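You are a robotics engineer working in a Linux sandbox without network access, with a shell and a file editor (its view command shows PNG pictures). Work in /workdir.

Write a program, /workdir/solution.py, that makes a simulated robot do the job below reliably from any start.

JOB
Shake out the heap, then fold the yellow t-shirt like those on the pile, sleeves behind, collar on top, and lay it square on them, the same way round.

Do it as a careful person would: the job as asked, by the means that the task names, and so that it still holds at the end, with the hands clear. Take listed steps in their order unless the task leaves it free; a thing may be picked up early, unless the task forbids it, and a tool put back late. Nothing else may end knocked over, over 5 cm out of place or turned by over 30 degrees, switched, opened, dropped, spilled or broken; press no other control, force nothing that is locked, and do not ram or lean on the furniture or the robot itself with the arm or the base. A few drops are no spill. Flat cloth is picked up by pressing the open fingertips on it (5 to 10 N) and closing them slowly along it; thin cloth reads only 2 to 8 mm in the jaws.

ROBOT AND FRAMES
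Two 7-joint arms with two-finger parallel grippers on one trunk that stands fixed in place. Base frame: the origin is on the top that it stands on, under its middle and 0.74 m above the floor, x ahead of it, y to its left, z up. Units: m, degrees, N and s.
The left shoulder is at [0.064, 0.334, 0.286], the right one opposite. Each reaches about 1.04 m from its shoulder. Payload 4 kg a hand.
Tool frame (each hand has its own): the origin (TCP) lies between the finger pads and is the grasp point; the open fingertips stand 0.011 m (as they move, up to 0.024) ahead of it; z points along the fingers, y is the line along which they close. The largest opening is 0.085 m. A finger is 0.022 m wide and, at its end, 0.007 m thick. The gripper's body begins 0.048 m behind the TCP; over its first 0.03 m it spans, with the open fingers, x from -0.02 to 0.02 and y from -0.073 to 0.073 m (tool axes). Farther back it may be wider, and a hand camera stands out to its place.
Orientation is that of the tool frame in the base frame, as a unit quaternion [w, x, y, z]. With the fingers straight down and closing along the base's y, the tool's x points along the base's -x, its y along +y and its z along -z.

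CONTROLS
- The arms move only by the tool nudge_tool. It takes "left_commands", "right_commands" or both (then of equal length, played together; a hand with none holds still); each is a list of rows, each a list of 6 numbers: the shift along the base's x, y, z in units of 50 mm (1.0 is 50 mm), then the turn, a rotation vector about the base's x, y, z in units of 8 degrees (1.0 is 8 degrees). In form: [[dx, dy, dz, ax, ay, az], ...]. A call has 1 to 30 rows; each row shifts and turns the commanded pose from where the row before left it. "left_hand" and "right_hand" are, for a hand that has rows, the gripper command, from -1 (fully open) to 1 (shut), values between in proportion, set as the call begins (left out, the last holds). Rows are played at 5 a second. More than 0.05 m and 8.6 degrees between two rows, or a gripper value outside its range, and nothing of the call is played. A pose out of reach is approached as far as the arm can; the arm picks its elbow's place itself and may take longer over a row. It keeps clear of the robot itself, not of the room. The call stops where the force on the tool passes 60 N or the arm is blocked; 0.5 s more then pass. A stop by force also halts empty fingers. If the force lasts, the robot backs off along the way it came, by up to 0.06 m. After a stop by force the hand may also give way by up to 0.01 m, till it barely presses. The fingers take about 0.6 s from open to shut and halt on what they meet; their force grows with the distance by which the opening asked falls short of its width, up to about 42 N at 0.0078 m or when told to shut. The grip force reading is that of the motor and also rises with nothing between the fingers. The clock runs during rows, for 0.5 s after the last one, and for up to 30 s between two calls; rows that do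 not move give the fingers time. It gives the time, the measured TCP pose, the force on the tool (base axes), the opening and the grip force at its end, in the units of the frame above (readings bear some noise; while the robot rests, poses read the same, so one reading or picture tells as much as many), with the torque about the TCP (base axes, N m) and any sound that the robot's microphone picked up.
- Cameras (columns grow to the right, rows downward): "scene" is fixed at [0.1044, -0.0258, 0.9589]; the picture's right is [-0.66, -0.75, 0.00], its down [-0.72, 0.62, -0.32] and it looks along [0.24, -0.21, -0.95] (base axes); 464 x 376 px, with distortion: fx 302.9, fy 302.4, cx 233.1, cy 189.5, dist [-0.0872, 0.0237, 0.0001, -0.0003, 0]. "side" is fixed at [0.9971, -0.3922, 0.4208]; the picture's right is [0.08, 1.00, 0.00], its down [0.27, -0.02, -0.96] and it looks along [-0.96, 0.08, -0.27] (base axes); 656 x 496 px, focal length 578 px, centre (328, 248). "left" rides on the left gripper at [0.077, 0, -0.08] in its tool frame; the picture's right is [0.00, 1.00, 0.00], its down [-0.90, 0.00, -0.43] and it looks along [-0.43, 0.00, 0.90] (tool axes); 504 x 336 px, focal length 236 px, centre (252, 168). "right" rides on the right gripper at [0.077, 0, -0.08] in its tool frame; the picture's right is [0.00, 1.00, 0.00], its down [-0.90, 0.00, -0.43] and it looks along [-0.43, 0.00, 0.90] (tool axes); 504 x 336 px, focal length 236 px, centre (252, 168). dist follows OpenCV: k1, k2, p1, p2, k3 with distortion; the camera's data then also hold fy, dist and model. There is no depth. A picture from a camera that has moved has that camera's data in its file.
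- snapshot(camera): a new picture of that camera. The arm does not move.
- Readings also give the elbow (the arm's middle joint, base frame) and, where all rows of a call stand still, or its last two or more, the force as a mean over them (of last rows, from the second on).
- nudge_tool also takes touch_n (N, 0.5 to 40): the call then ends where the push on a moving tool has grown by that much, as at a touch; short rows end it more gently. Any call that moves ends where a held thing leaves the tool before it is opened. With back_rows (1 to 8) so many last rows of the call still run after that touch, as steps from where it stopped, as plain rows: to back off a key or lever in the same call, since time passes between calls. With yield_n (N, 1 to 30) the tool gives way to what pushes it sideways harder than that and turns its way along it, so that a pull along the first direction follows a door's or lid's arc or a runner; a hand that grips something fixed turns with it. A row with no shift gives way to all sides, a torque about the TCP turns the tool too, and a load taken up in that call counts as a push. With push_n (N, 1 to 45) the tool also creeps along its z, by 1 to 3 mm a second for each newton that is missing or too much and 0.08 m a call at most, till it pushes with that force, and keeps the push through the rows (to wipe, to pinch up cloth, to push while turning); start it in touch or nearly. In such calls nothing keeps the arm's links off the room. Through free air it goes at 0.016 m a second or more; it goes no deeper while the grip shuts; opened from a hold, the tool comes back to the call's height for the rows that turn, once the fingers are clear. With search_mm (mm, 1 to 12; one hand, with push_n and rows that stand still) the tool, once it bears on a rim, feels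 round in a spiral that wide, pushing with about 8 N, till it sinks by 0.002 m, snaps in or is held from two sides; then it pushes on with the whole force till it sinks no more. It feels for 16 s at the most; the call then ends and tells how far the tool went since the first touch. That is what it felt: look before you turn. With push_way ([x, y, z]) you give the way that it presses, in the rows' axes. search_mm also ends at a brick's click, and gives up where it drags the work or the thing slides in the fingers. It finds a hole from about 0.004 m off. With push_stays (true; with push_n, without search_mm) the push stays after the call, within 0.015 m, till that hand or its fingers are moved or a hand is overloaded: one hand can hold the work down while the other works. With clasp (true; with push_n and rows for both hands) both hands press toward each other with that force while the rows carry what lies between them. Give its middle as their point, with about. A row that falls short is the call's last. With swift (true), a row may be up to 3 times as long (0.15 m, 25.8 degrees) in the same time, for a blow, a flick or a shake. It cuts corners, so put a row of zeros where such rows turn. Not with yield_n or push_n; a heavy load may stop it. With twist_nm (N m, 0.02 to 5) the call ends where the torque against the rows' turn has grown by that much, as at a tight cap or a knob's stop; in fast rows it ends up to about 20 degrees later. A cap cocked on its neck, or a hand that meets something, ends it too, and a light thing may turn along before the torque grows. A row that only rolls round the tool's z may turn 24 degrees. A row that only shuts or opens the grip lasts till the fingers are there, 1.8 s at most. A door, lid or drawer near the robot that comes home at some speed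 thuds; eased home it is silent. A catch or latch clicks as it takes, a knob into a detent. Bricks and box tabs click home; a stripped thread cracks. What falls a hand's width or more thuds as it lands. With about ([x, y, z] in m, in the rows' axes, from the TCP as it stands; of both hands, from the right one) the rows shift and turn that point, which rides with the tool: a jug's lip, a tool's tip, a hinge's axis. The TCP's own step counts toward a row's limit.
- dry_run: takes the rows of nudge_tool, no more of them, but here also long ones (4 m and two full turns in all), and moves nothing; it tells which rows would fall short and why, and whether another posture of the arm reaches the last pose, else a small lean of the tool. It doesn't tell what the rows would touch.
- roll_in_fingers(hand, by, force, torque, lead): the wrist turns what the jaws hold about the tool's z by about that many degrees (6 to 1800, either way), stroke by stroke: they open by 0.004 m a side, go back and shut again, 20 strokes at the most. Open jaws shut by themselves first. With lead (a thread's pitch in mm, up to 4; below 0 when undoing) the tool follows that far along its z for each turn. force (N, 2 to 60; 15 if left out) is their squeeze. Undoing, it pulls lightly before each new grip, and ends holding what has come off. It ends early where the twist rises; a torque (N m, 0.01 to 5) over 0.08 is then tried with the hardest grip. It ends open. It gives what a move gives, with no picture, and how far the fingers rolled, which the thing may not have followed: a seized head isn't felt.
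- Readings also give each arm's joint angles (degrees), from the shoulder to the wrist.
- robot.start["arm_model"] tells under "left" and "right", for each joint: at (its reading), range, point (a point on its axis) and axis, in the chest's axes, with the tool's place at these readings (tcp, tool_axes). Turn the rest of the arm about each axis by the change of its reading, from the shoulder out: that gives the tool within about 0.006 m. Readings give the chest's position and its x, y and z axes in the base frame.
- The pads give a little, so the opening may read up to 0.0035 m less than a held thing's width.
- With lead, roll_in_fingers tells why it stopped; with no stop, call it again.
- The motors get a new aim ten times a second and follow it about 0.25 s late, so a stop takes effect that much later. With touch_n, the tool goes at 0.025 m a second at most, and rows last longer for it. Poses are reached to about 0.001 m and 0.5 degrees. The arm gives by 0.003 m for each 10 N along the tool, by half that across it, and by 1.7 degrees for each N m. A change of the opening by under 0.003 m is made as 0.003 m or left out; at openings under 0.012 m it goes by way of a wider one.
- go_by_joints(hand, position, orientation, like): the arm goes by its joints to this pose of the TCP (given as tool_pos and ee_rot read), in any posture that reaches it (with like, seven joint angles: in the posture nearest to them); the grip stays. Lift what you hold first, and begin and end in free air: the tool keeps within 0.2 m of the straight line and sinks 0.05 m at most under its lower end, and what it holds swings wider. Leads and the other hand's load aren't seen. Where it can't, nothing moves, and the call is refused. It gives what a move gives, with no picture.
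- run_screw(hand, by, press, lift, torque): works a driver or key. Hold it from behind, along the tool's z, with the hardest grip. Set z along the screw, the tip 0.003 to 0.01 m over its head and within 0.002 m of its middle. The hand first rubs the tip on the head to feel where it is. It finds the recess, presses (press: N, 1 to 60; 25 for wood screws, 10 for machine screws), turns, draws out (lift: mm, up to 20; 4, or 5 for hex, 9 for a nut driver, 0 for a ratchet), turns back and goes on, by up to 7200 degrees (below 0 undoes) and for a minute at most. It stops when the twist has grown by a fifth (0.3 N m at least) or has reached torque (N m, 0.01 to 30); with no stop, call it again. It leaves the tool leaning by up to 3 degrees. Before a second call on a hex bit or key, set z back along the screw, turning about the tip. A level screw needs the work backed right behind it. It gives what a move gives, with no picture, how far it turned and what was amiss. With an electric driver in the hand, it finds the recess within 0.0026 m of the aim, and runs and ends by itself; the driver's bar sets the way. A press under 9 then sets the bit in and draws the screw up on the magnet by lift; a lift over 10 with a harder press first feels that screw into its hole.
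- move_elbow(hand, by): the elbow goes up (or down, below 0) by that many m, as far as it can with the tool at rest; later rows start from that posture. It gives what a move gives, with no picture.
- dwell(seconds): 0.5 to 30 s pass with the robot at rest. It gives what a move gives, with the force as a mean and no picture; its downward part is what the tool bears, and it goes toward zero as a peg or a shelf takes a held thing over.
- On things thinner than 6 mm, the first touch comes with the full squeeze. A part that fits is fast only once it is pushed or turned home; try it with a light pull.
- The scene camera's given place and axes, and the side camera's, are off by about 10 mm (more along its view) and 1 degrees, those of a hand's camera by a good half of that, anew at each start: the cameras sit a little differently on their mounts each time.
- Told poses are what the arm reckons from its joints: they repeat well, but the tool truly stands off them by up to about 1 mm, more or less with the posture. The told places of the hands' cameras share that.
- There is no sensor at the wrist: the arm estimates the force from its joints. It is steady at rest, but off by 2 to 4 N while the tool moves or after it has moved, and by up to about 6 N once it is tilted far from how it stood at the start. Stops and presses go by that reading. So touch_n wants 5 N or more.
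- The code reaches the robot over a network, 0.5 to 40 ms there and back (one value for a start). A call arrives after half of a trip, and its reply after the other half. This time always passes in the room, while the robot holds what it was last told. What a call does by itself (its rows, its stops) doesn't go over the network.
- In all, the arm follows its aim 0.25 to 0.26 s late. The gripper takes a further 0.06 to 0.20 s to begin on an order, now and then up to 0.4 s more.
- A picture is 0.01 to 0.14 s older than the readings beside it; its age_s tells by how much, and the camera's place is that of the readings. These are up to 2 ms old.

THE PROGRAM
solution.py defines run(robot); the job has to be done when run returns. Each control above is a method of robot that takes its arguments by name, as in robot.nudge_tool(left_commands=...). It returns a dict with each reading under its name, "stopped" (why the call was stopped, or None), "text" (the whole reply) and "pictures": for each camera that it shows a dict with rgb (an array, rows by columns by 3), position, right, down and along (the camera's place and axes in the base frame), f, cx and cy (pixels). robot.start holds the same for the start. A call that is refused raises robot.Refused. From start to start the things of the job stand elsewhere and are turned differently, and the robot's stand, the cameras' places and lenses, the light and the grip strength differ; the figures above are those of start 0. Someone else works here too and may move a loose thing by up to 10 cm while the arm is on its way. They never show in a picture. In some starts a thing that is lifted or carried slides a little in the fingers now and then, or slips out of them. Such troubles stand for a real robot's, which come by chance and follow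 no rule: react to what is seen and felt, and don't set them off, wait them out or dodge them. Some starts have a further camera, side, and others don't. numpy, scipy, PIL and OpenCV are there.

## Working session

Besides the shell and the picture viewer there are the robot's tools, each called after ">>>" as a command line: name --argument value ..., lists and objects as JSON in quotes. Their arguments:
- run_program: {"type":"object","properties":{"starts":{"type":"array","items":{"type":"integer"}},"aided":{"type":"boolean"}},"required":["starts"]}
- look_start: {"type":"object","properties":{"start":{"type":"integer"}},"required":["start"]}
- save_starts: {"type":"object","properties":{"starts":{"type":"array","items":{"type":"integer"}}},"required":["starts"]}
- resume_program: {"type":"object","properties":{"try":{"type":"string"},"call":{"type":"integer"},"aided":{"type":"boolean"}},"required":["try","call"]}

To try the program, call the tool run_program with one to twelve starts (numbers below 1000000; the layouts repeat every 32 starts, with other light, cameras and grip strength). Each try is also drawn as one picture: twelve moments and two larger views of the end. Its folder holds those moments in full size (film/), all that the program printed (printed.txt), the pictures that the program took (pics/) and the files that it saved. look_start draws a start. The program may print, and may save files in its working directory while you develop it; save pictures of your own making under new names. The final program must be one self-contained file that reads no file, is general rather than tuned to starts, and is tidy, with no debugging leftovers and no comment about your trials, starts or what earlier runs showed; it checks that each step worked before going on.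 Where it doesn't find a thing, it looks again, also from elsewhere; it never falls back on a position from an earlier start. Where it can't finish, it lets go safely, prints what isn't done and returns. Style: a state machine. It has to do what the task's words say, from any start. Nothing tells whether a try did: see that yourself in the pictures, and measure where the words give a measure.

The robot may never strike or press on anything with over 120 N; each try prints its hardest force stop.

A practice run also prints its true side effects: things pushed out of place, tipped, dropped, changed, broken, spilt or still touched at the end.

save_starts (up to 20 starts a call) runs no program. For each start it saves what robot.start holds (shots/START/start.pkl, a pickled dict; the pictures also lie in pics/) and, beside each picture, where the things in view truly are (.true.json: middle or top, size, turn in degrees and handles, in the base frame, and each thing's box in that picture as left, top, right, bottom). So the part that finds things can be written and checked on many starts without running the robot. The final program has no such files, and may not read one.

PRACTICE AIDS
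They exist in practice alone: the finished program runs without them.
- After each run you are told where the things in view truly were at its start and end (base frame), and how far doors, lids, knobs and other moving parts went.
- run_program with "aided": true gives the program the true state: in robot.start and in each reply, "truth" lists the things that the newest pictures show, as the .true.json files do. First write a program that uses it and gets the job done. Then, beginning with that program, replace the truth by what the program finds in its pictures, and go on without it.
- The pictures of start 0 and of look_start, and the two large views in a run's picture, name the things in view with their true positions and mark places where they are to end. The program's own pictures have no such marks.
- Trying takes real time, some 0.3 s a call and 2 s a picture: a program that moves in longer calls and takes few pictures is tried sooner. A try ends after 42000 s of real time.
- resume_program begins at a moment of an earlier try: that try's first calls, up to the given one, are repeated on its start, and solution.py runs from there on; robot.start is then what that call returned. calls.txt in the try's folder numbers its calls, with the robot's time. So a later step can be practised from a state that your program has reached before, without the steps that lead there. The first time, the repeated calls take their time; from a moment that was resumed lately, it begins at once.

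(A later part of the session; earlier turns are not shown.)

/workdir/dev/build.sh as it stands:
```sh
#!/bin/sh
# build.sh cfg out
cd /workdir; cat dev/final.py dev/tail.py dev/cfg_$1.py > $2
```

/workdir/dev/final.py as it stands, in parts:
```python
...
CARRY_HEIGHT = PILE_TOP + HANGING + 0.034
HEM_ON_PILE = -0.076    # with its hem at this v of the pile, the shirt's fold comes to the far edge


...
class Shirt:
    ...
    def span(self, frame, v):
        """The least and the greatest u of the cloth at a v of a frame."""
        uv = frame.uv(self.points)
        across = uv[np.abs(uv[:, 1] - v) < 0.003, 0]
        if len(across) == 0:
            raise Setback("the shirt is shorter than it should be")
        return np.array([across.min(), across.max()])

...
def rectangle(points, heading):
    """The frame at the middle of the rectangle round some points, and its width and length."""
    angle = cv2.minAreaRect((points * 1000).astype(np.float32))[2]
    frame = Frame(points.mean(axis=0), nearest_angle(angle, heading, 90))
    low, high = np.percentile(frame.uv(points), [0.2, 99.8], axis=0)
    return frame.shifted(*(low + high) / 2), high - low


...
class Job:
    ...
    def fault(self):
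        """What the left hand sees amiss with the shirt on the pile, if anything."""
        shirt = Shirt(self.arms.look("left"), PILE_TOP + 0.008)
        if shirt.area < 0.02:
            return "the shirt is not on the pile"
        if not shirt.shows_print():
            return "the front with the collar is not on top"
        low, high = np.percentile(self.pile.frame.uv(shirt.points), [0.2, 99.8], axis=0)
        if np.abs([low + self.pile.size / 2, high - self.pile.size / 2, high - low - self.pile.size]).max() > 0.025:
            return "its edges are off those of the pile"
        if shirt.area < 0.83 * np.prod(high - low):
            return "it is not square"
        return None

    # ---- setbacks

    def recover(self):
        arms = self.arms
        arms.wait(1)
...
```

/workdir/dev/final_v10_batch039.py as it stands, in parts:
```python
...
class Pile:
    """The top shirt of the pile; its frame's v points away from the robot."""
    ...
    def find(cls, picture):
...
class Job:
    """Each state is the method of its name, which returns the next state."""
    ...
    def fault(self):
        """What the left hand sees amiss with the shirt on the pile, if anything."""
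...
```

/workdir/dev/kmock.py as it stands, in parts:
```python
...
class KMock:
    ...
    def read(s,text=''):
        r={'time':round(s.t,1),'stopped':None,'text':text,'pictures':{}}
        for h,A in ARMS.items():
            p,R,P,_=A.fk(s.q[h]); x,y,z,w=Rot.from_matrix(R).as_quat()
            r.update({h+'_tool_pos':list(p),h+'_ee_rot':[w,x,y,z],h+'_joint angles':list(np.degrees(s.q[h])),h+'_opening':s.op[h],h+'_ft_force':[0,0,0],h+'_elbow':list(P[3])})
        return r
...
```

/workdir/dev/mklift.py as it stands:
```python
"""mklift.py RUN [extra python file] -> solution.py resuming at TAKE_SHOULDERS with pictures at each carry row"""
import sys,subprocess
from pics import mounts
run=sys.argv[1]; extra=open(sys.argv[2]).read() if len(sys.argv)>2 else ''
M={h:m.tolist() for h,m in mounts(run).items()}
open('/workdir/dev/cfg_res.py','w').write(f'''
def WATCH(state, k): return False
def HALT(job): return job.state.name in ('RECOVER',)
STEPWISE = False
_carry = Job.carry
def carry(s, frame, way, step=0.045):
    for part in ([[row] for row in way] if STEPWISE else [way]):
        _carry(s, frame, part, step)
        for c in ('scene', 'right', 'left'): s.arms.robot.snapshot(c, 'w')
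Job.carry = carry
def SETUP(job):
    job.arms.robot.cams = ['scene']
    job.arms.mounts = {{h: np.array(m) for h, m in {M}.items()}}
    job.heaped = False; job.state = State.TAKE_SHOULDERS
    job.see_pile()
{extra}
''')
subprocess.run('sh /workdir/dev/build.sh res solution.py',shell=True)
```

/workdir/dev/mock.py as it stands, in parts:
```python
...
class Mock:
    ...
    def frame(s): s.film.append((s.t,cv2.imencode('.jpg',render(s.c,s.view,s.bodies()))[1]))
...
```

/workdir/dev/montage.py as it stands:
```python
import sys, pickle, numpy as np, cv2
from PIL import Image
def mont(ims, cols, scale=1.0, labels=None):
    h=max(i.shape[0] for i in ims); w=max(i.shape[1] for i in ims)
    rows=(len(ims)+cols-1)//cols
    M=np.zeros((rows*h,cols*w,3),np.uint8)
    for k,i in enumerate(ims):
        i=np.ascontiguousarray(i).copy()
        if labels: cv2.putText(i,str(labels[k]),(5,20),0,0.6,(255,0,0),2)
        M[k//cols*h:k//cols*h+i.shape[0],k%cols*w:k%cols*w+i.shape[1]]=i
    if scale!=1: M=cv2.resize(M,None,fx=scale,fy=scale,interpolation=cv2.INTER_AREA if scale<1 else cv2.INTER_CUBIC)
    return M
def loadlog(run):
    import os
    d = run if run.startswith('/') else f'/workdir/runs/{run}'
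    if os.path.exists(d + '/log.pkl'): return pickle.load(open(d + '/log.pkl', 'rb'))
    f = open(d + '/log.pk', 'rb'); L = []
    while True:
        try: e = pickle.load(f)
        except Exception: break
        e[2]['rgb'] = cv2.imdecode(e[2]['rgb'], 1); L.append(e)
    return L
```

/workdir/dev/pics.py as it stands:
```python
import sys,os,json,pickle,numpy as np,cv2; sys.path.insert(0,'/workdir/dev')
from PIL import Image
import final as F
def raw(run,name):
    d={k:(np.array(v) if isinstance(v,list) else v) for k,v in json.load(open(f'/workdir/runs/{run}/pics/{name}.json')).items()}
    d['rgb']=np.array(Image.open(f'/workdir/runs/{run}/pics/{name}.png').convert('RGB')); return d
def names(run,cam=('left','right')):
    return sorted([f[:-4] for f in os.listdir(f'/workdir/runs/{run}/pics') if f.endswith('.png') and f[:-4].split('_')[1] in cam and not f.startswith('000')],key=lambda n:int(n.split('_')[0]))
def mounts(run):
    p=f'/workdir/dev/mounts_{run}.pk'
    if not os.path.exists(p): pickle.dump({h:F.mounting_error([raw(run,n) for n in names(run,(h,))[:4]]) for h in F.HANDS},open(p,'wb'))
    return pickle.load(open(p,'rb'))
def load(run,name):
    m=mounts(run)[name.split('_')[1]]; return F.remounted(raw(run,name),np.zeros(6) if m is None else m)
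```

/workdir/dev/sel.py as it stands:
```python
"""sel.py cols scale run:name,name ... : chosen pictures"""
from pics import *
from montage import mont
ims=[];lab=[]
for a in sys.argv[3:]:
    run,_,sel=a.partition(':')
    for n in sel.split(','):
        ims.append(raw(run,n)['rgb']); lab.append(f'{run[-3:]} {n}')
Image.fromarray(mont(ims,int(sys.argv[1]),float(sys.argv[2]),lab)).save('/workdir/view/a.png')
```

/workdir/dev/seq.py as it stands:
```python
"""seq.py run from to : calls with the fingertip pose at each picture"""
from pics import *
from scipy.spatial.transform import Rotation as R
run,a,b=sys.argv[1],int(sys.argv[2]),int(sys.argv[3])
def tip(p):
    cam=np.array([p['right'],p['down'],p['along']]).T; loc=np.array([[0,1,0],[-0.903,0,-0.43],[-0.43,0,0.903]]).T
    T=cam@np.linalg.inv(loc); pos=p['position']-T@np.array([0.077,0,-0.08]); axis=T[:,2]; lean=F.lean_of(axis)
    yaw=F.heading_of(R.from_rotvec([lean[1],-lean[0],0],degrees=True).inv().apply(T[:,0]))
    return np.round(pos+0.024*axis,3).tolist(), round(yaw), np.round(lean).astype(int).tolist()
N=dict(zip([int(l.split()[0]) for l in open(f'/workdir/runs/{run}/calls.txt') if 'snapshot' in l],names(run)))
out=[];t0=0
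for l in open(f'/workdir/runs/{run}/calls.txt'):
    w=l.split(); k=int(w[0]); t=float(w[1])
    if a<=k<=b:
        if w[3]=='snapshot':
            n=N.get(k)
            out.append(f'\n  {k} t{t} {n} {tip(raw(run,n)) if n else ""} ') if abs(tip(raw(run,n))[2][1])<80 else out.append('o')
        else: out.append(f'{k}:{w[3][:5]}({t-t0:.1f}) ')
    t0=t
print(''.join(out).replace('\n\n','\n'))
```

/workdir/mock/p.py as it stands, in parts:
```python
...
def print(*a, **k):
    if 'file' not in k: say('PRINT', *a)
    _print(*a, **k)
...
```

```bash
cd /workdir/dev; cat tail.py; cat wv2.py; cat > x1.py <<'E'
STEPWISE = True
def HALT(job): return job.state.name in ('RECOVER', 'FOLD_HALF')
E
python3 mklift.py 039_start172 x1.py; tail -5 ../solution.py
```

```text
# ======================================================== debug tail (not part of the deliverable)
import os, pickle, time as _time, traceback
_LOG = open('log.txt', 'w')
_PK = open('log.pk', 'wb')
def say(*a): print(*a, file=_LOG, flush=True)
class Halt(Exception): pass
class Spy:
    def __init__(s, robot):
        s.r = robot; s.start = robot.start; s.Refused = robot.Refused; s.n = 0; s.t0 = _time.time(); s.log = []; s.job = None; s.last = robot.start; s.cams = list(robot.start['pictures']) or ['side', 'scene']
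    def note(s, name, r, k):
        s.n += 1; s.last = r; a = Arms(s); a.readings = r
        extra = ' '.join(f'{x}={k[x]:.2g}' for x in k if x.endswith(('_hand', '_n')))
        rows = max([len(k[x]) for x in k if x.endswith('commands')] or [0])
        say(s.n, s.job.state.name, name, rows, extra, 't', r.get('time'), 'real %.0f' % (_time.time() - s.t0), 'stop', r.get('stopped'))
        for h in HANDS:
            p = a.pose(h); say('     ', h[0], np.round(p[:3], 3).tolist(), np.round(p[3:]).astype(int).tolist(), r.get(h + '_opening'), r.get(h + '_ft_force'), [round(v) for v in r.get(h + '_joint angles')], 'e', np.round(r[h + '_elbow'], 2).tolist())
        for l in r['text'].split('\n'):
            if l and not l.startswith(('time', 'left', 'right', 'chest')): say('      #', l)
        return r
    def nudge_tool(s, **k):
        r = s.note('nudge', s.r.nudge_tool(**k), k)
        w = WATCH(s.job.state, k)
        for c in (['side' if 'side' in s.cams else 'scene'] if w is True else w or []): s.snapshot(c, 'w')
        return r
    def dwell(s, **k): return s.note('dwell', s.r.dwell(**k), k)
    def go_by_joints(s, **k):
        try: return s.note('joints', s.r.go_by_joints(**k), k)
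        except s.Refused as e: s.n += 1; say(s.n, 'REFUSED', e); raise
    def move_elbow(s, **k): return s.note('elbow', s.r.move_elbow(**k), k)
    def snapshot(s, camera, tag=''):
        r = s.r.snapshot(camera=camera); s.n += 1; r = dict(r); truth = r.pop('truth', None)
        say(s.n, 'snap', camera, tag, 'idx', len(s.log))
        for t in truth or []:
            if 'yellow t' in t['name']: say('      truth', t['own_corners'], t['neck'], t['lies_open'], t['top_z'])
            if 'blue t' in t['name'] and camera == 'left': say('      pile', t['centre'], t['yaw'] - 90)
        pickle.dump((s.job.state.name + tag, camera, dict(remounted(r['pictures'][camera], s.job.arms.mounts[camera]) if camera in HANDS else r['pictures'][camera], rgb=cv2.imencode('.png' if camera in HANDS else '.jpg', r['pictures'][camera]['rgb'])[1]), truth, {k: v for k, v in s.last.items() if k not in ('pictures', 'text')}), _PK); _PK.flush(); s.log.append(0)
        return r
def _traced(owner, name, show):
    f = owner[name] if isinstance(owner, dict) else getattr(owner, name)
    def g(*a, **k):
        r = f(*a, **k); w = show(r, *a)
        if not (isinstance(w, str) and w == 'ok'): say('   >', name, w)
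        return r
    if isinstance(owner, dict): owner[name] = g
    else: setattr(owner, name, g)
_fr = lambda f: '%s %.1f' % (np.round(f.origin, 3).tolist(), f.heading)
_traced(globals(), 'mounting_error', lambda r, *a: None if r is None else (np.round(r[:3] * 1000, 1), np.round(np.degrees(r[3:]), 2)))
_traced(globals(), 'lowest_tail', lambda r, *a: r.round(3))
_traced(globals(), 'rectangle', lambda r, *a: (_fr(r[0]), r[1].round(3)))
_traced(Shirt, 'fit', lambda r, *a: (round(r[0], 4), _fr(r[1]), 'print', len(a[0].bluish)))
_traced(Shirt, 'corner', lambda r, *a: (None if r is None else r.round(3), 'near', np.round(a[1], 3), round(a[2])))
def _prof(sh, f):
    uv = f.uv(sh.points); out = []
    for v in np.arange(0.02, 0.48, 0.05):
        u = uv[np.abs(uv[:, 1] - v) < 0.003, 0]
        if len(u): out.append((int(u.min() * 1000), int(u.max() * 1000)))
    return out
_traced(Shirt, 'body_frame', lambda r, *a: (_fr(r), _prof(a[0], r), 'print', len(a[0].bluish)))
_traced(globals(), 'shoulder_line', lambda r, *a: (_fr(r[0]), round(r[1], 4)))
_traced(globals(), 'end_of', lambda r, *a: (round(a[2], 3), round(r, 4)))
_traced(Shirt, 'bare_hem', lambda r, *a: r and _fr(r))
_traced(globals(), 'lowest_pixel', lambda r, *a: None if r is None else r.round(1))
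_traced(Job, 'hem_on_pile', lambda r, *a: (np.round(r, 3), 'slant', round(a[0].slant, 4)))
_traced(Pile, 'moved', lambda r, *a: r and _fr(r.frame))
_traced(Job, 'cuff', lambda r, *a: np.round(r, 3))
_traced(Arms, '_misses', lambda r, *a: 'ok' if r[-1] < 0.006 else 'SHORT %.3f at %d of %d' % (r[-1], np.argmin(r), len(r) - 1))
class SpiedJob(Job):
    def step(s):
        say('STATE', s.state.name, 't', s.arms.time, 'face_up', s.face_up, 'span', s.span, 'grabs', s.grabs)
        if os.environ.get('STORE'): s.arms.robot.r.job = {k: (v.name if k == 'state' else (v.frame.origin, v.frame.heading, v.size) if k == 'pile' and v else v) for k, v in s.__dict__.items() if k not in ('arms', 'shirt', 'visits')}; s.arms.robot.r.store(os.environ['STORE'] + '_' + s.state.name)
        s.seen = getattr(s, 'seen', []) + [s.state.name]
        if HALT(s) or s.state.name == os.environ.get('HALT'): raise Halt()
        super().step()
_print = print
def print(*a, **k):
    if 'file' not in k: say('PRINT', *a)
    _print(*a, **k)
def run(robot):
    spy = Spy(robot); job = spy.job = SpiedJob(spy)
    if os.environ.get('RESUME'):
        d = dict(robot.job); d['state'] = State[d['state'].replace('FOLD_HALF', 'DRAW_IN')]; d['pile'] = d['pile'] and Pile(Frame(*d['pile'][:2]), d['pile'][2]); d['seen'] = []; job.__dict__.update(d)
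        job.shirt = Shirt(job.arms.look('right'))
    try:
        SETUP(job)
        job.run()
    except Halt: print('halted at', job.state.name)
    except Exception: print(traceback.format_exc())
    for c in spy.cams:
        if c in ('side', 'scene'): spy.snapshot(c, 'end')
"""wv2.py run : scene crops and right pictures side by side"""
from montage import *
L=loadlog(sys.argv[1]); ims=[];lab=[]
for i,e in enumerate(L):
    if e[0].endswith('w') and e[1]=='scene':
        r=[x for x in L[i:i+3] if x[1]=='right'][0]
        ims+=[cv2.resize(e[2]['rgb'][20:260,60:340],None,fx=1.4,fy=1.4,interpolation=cv2.INTER_CUBIC), r[2]['rgb'][:,56:448]]; lab+=[f'{len(ims)//2-1} {e[0][:9]}','']
Image.fromarray(mont(ims,4,1,lab)).save('/workdir/view/a.png')
    job.heaped = False; job.state = State.TAKE_SHOULDERS
    job.see_pile()
STEPWISE = True
def HALT(job): return job.state.name in ('RECOVER', 'FOLD_HALF')
```

>>> resume_program --try "039_start172" --call 127

```text
start 172: the program ran to its end; ended at 231 s after 50 calls; force stops 0; side effects: tw tee is still touched; picture: runs/040_start172/film.png
truly, at the start (base frame, m): yellow t-shirt middle [0.324, -0.142, 0.035], its own corners (two of the hem, then the upper outer ends) [[0.243, -0.138, 0.002], [0.319, -0.119, 0.001], [0.341, -0.24, 0.001], [0.263, -0.069, 0.003]], the middle of its top edge [0.415, -0.195, 0.002], 17% lying open; blue plug middle [0.345, -0.614, 0.006], turned 90.0 degrees; red plug middle [0.307, -0.626, 0.006], turned 90.0 degrees; yellow plug middle [0.269, -0.614, 0.006], turned 90.0 degrees; brown plug middle [0.231, -0.626, 0.006], turned 90.0 degrees; green plug middle [0.193, -0.602, 0.006], turned 90.0 degrees; folded blue t-shirt middle [0.391, 0.222, 0.031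], turned 97.0 degrees; folded green t-shirt middle [0.378, 0.213, 0.01], turned 94.0 degrees
truly, at the end (base frame, m): yellow t-shirt middle [0.494, 0.236, 0.134], its own corners (two of the hem, then the upper outer ends) [[0.318, 0.187, 0.057], [0.311, 0.291, 0.055], [0.547, 0.244, 0.179], [0.493, 0.161, 0.196]], the middle of its top edge [0.56, 0.239, 0.302], 28% lying open; folded blue t-shirt middle [0.391, 0.222, 0.031], turned 97.0 degrees; folded green t-shirt middle [0.378, 0.213, 0.01], turned 94.0 degrees
halted at FOLD_HALF
```

```bash
cd /workdir/dev; python3 wv2.py 040_start172; grep -v '^   > \(end_of\|rect\)' ../runs/040_start172/log.txt | grep -v snap | cut -c1-150 | head -70
```

```text
STATE TAKE_SHOULDERS t 201.2 face_up False span None grabs 0
2 TAKE_SHOULDERS nudge 2 left_hand=-1 right_hand=-1 t 202.3 real 2 stop None
      l [0.372, 0.224, 0.335] [0, 11, 0] 0.0848 [0.6, 0.0, 1.2] [6, -6, -15, 103, 3, 72, -22] e [0.02, 0.34, 0.7]
      r [0.38, -0.13, 0.37] [0, 7, 0] 0.0853 [-0.2, -1.0, -0.1] [39, 4, 4, 87, 4, 83, -35] e [0.09, -0.32, 0.71]
   > body_frame ('[0.055, -0.099] -1.6', [(-100, 97), (-98, 99), (-95, 96), (-96, 92), (-98, 103), (-99, 101), (-103, 102), (-104, 103), (-108, 103), 
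   > shoulder_line ('[0.512, -0.115] -1.6', np.float64(-0.0001))
5 TAKE_SHOULDERS nudge 8 left_hand=-0.18 right_hand=-0.18 t 206.3 real 6 stop None
      l [0.488, -0.033, 0.074] [106, -8, -3] 0.05 [0.0, -0.1, 0.1] [53, 52, 34, 72, -34, 72, -120] e [0.27, 0.07, 0.54]
      r [0.485, -0.197, 0.072] [65, -8, 4] 0.0505 [-0.4, 0.1, -0.1] [-5, 42, -30, 95, 16, 55, 36] e [0.34, -0.36, 0.6]
6 TAKE_SHOULDERS nudge 2  t 207.3 real 9 stop None
      l [0.488, -0.032, 0.006] [107, -8, -3] 0.05 [1.3, 0.7, 2.7] [52, 57, 32, 74, -37, 65, -119] e [0.29, 0.05, 0.51]
      r [0.483, -0.197, 0.007] [64, -8, 4] 0.0505 [0.4, -1.5, -0.4] [-4, 48, -26, 98, 18, 46, 34] e [0.37, -0.36, 0.57]
7 TAKE_SHOULDERS nudge 3 push_n=7 t 208.4 real 18 stop None
      l [0.487, -0.032, 0.003] [107, -8, -3] 0.05 [1.7, 0.3, 3.3] [52, 58, 32, 75, -37, 64, -118] e [0.29, 0.05, 0.51]
      r [0.482, -0.197, 0.001] [64, -8, 4] 0.0505 [-0.3, -1.9, 5.1] [-3, 48, -26, 98, 19, 45, 34] e [0.37, -0.35, 0.57]
8 TAKE_SHOULDERS nudge 1 push_n=7 left_hand=1 right_hand=1 t 210.8 real 55 stop None
      l [0.487, -0.034, 0.003] [107, -9, -3] 0.0041 [-1.6, 1.1, 8.1] [52, 58, 32, 74, -38, 65, -119] e [0.29, 0.05, 0.51]
      r [0.482, -0.195, 0.003] [64, -8, 4] 0.0041 [-1.3, -0.8, 6.9] [-4, 48, -26, 98, 18, 45, 34] e [0.37, -0.36, 0.57]
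9 TAKE_SHOULDERS nudge 2  t 212.5 real 79 stop None
      l [0.48, -0.029, 0.056] [103, -4, -10] 0.0035 [-0.3, -2.5, 1.0] [51, 47, 30, 86, -39, 56, -110] e [0.26, 0.09, 0.57]
      r [0.473, -0.197, 0.056] [69, -3, 14] 0.0035 [-0.1, 0.9, -2.0] [-17, 42, -36, 106, 14, 40, 46] e [0.32, -0.42, 0.6]
10 TAKE_SHOULDERS nudge 3  t 213.6 real 95 stop None
      l [0.437, -0.031, 0.15] [97, -5, -16] 0.0035 [0.8, -1.1, 0.9] [52, 34, 29, 92, -37, 60, -106] e [0.21, 0.15, 0.63]
      r [0.434, -0.196, 0.15] [76, -3, 21] 0.0035 [0.6, -0.7, -0.3] [-34, 33, -52, 109, 5, 48, 60] e [0.24, -0.46, 0.64]
14 TAKE_SHOULDERS nudge 4  t 215.8 real 126 stop None
      l [0.379, -0.029, 0.3] [91, 3, -18] 0.0035 [0.6, -1.1, 1.0] [66, 13, 32, 93, -22, 64, -119] e [0.11, 0.24, 0.7]
      r [0.374, -0.194, 0.301] [84, -3, 24] 0.0035 [-0.3, -1.4, -0.2] [-57, 14, -70, 102, -11, 72, 76] e [0.11, -0.42, 0.7]
18 TAKE_SHOULDERS nudge 3  t 217.1 real 145 stop None
      l [0.348, -0.029, 0.421] [88, 23, -19] 0.0035 [-0.9, -2.0, 0.4] [82, -3, 24, 92, 12, 63, -149] e [0.06, 0.35, 0.71]
      r [0.344, -0.193, 0.42] [88, -3, 24] 0.0035 [0.0, -1.0, -2.1] [-78, 0, -77, 87, -24, 97, 88] e [0.05, -0.33, 0.71]
22 TAKE_SHOULDERS nudge 3  t 218.5 real 169 stop None
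      l [0.349, -0.029, 0.509] [89, 27, -19] 0.0035 [-1.6, -1.3, 0.7] [82, -2, 20, 77, 16, 76, -151] e [0.06, 0.35, 0.71]
      r [0.343, -0.193, 0.509] [88, -3, 24] 0.0035 [-0.3, -1.0, -1.0] [-65, 8, -76, 68, -18, 108, 71] e [0.07, -0.38, 0.7]
STATE LAND t 218.5 face_up False span None grabs 0
26 LAND nudge 8  t 221.6 real 209 stop None
      l [0.342, 0.301, 0.508] [96, 30, -15] 0.0035 [-1.8, -2.6, 0.7] [78, -39, 24, 92, 30, 92, -142] e [0.01, 0.59, 0.62]
      r [0.36, 0.139, 0.512] [96, -7, 29] 0.0035 [0.1, -2.0, -2.7] [20, 32, -60, 40, 11, 96, 30] e [0.27, -0.26, 0.65]
30 LAND elbow 0  t 223.3 real 230 stop None
      l [0.342, 0.301, 0.508] [96, 30, -15] 0.0035 [-1.9, -2.7, 0.8] [78, -39, 24, 92, 30, 92, -142] e [0.01, 0.59, 0.62]
      r [0.36, 0.139, 0.512] [96, -7, 29] 0.0035 [-0.4, -3.0, -3.0] [26, 28, -39, 40, -4, 96, 37] e [0.24, -0.25, 0.66]
31 LAND dwell 0  t 224.8 real 246 stop None
      l [0.342, 0.301, 0.508] [96, 30, -15] 0.0035 [-2.0, -2.7, 0.8] [78, -39, 24, 92, 30, 92, -142] e [0.01, 0.59, 0.62]
      r [0.36, 0.139, 0.512] [96, -7, 29] 0.0035 [-0.4, -2.9, -2.9] [26, 28, -39, 40, -4, 96, 37] e [0.24, -0.25, 0.66]
   > moved None
33 LAND nudge 1  t 225.6 real 255 stop None
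      l [0.33, 0.3, 0.486] [96, 30, -15] 0.0035 [-1.3, -1.5, 2.5] [77, -41, 22, 98, 30, 90, -145] e [0.0, 0.6, 0.6]
      r [0.347, 0.137, 0.49] [96, -6, 23] 0.0035 [1.5, -2.3, 0.0] [31, 28, -37, 40, 0, 98, 34] e [0.23, -0.23, 0.66]
37 LAND nudge 3  t 226.9 real 272 stop None
      l [0.391, 0.306, 0.424] [96, 26, -15] 0.0035 [-3.3, -1.9, 2.1] [85, -41, 38, 103, 33, 80, -140] e [0.04, 0.6, 0.6]
      r [0.41, 0.144, 0.428] [97, -7, 23] 0.0035 [-0.8, -1.7, -0.4] [28, 34, -36, 43, 1, 92, 41] e [0.27, -0.23, 0.64]
41 LAND nudge 5  t 229.3 real 302 stop None
      l [0.481, 0.318, 0.334] [97, 12, -17] 0.0035 [-0.1, -1.6, 1.7] [109, -43, 72, 95, 35, 79, -132] e [0.16, 0.6, 0.6]
      r [0.498, 0.154, 0.338] [96, -6, 24] 0.0035 [1.5, -2.2, 0.0] [25, 45, -34, 40, 3, 86, 48] e [0.33, -0.21, 0.59]
45 LAND nudge 3  t 230.7 real 324 stop None
      l [0.54, 0.324, 0.274] [96, 2, -18] 0.0035 [-0.1, -0.2, 1.7] [126, -52, 88, 82, 38, 86, -127] e [0.26, 0.59, 0.55]
      r [0.56, 0.16, 0.279] [96, -7, 29] 0.0035 [-0.7, -1.8, -1.0] [21, 53, -36, 39, 1, 80, 56] e [0.37, -0.22, 0.54]
   > hem_on_pile (array([0.008, 0.008, 0.199]), 'slant', np.float64(-0.0021))
STATE FOLD_HALF t 230.7 face_up False span None grabs 0
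PRINT halted at FOLD_HALF
```

View /workdir/view/a.png

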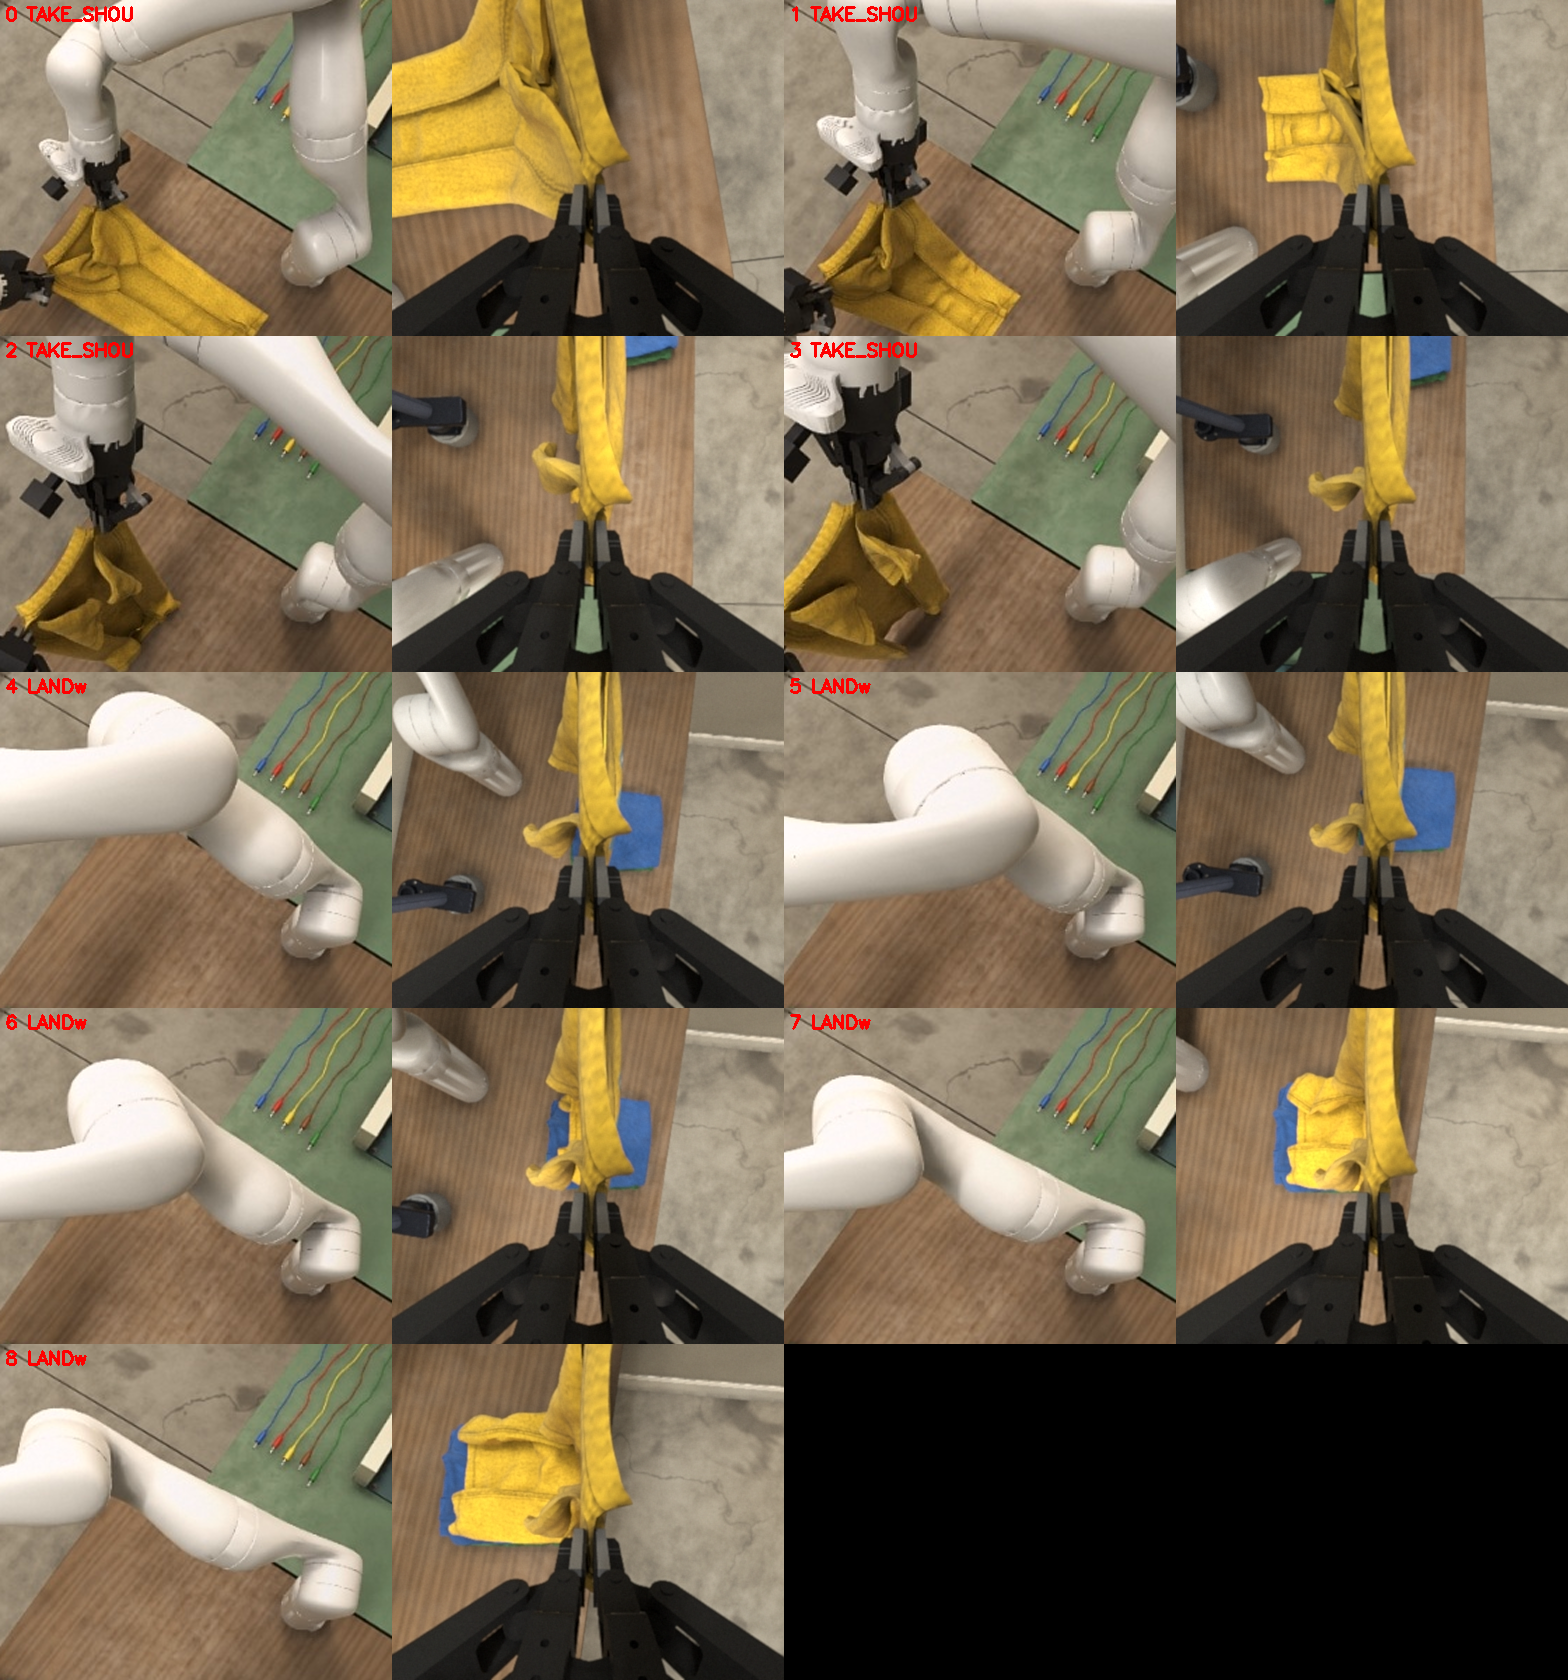

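```bash
cd /workdir/dev; python3 - <<'E'
import re
s=open('final.py').read()
old='''        if shirt.area < 0.83 * np.prod(high - low):
            return "it is not square"
        return None
'''
new='''        if shirt.area < 0.83 * np.prod(high - low):
            return "it is not square"
        packet, (_, length) = rectangle(shirt.points, self.pile.frame.heading)
        sides = [shirt.span(packet, v) for v in np.arange(0.035 - length / 2, length / 2 - 0.02, 0.004)]
        if np.ptp(sides, axis=0).max() > STICKING_OUT:
            return "something sticks out at a side"
        return None
'''
assert old in s
s=s.replace(old,new)
old='''self.pile.size]).max() > 0.025:
            return "its edges'''
assert old in s
s=s.replace(old,'''self.pile.size]).max() > OFF_PILE:
            return "its edges''')
old='''the shirt's fold comes to the far edge
'''
s=s.replace(old,old+'''OFF_PILE = 0.025        # by so much the size and the edges of the folded shirt may differ from the pile's
STICKING_OUT = 0.015    # and so far its sides may stray from straight lines
''')
open('final.py','w').write(s)
E
awk 'length>120' final.py; python3 -c "from piles32 import PILES; print(PILES[17])"; python3 sel.py 4 0.95 039_start177:019_left,222_left,231_left,332_left,391_left,400_left,558_left,591_left
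```

```text
(0.309, 0.288, 4)
```

View /workdir/view/a.png

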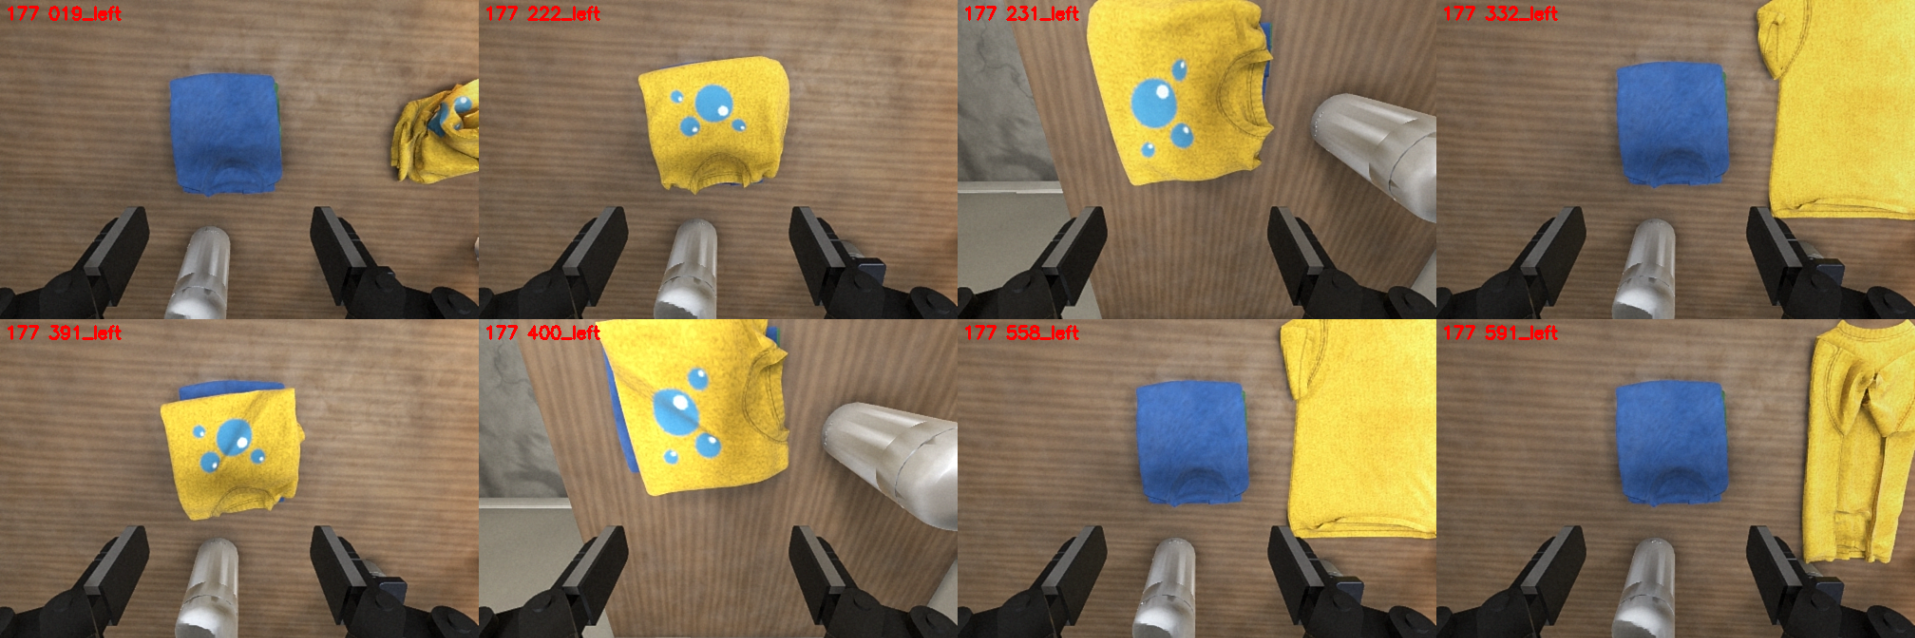

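```bash
cd /workdir/dev; cat > tf.py <<'E'
from pics import *
import glob,os,types
runs=sorted(os.path.basename(p) for p in glob.glob('/workdir/runs/0*_start1[0-9][0-9]') if os.path.basename(p)[:3] in sys.argv[1].split(','))
for run in runs:
    N=names(run,('left',)); pile=None
    for n in N[4:-1]:
        p=load(run,n)
        if p['along'][2]<-0.9 and p['position'][2]>0.35: pile=F.Pile.find(p) or pile
    job=F.Job.__new__(F.Job); job.pile=pile; pic=load(run,N[-1]); job.arms=types.SimpleNamespace(look=lambda h:pic)
    print(run,N[-1],pile.size.round(3),job.fault())
E
python3 tf.py 029,039; python3 seq.py 039_start177 312 335; echo; sed -n '322,334p' ../runs/039_start177/calls.txt | cut -c1-170
```

```text
029_start128 422_left [0.216 0.238] None
029_start129 1034_left [0.216 0.241] the front with the collar is not on top
029_start131 181_left [0.216 0.239] something sticks out at a side
029_start133 506_left [0.215 0.24 ] None
029_start138 195_left [0.214 0.237] something sticks out at a side
029_start139 197_left [0.213 0.237] something sticks out at a side
029_start141 233_left [0.216 0.239] None
029_start142 209_left [0.216 0.24 ] None
029_start147 194_left [0.214 0.237] something sticks out at a side
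029_start151 216_left [0.213 0.237] None
029_start155 180_left [0.216 0.24 ] None
029_start156 173_left [0.214 0.238] None
039_start161 293_left [0.217 0.24 ] None
039_start162 217_left [0.215 0.239] None
039_start164 194_left [0.215 0.239] None
039_start167 193_left [0.217 0.241] None
039_start168 203_left [0.216 0.24 ] None
039_start169 174_left [0.214 0.24 ] None
039_start172 180_left [0.212 0.237] something sticks out at a side
039_start175 178_left [0.214 0.238] None
039_start177 619_left [0.216 0.241] None
039_start178 180_left [0.213 0.238] None
039_start182 200_left [0.216 0.241] None
039_start184 187_left [0.215 0.239] None

  312 t497.5 355_right ([0.38, -0.131, 0.444], 0, [5, 0]) 313:nudge(2.4) 314:nudge(0.9) 315:nudge(1.1) 316:nudge(5.5) 317:nudge(1.3) 318:nudge(0.9) 319:nudge(1.0) 320:nudge(3.3) 321:move_(2.6) 322:go_by(6.5) 
  323 t523.0 367_left ([0.3, 0.288, 0.336], 0, [11, 0]) 
  324 t523.1 368_right ([0.379, -0.131, 0.37], 0, [7, 0]) 325:nudge(4.0) 326:nudge(0.9) 327:nudge(1.1) 328:nudge(5.5) 329:nudge(0.9) 330:nudge(3.2) 331:nudge(2.7) 332:move_(1.7) 333:dwell(1.5) 
  334 t544.6 379_right ([0.276, 0.202, 0.509], 94, [-6, 27]) 335:nudge(3.5) 

322 523.0 s go_by_joints
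323 523.0 s snapshot
324 523.1 s snapshot
325 527.1 s nudge_tool
326 528.0 s nudge_tool
327 529.1 s nudge_tool
328 534.6 s nudge_tool
329 535.5 s nudge_tool
330 538.7 s nudge_tool
331 541.4 s nudge_tool
332 543.1 s move_elbow
333 544.6 s dwell
334 544.6 s snapshot
```

```bash
cd /workdir; cp dev/final.py solution.py; cp dev/final.py dev/final_v11.py; python3 -m py_compile solution.py && diff solution.py dev/final_v10_batch039.py; grep -c 'open(\|pickle\|debug' solution.py
```

```text
69,70d68
< OFF_PILE = 0.025        # by so much the size and the edges of the folded shirt may differ from the pile's
< STICKING_OUT = 0.015    # and so far its sides may stray from straight lines
1345c1343
<         if np.abs([low + self.pile.size / 2, high - self.pile.size / 2, high - low - self.pile.size]).max() > OFF_PILE:
---
>         if np.abs([low + self.pile.size / 2, high - self.pile.size / 2, high - low - self.pile.size]).max() > 0.025:
1349,1352d1346
<         packet, (_, length) = rectangle(shirt.points, self.pile.frame.heading)
<         sides = [shirt.span(packet, v) for v in np.arange(0.035 - length / 2, length / 2 - 0.02, 0.004)]
<         if np.ptp(sides, axis=0).max() > STICKING_OUT:
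<             return "something sticks out at a side"
0
```

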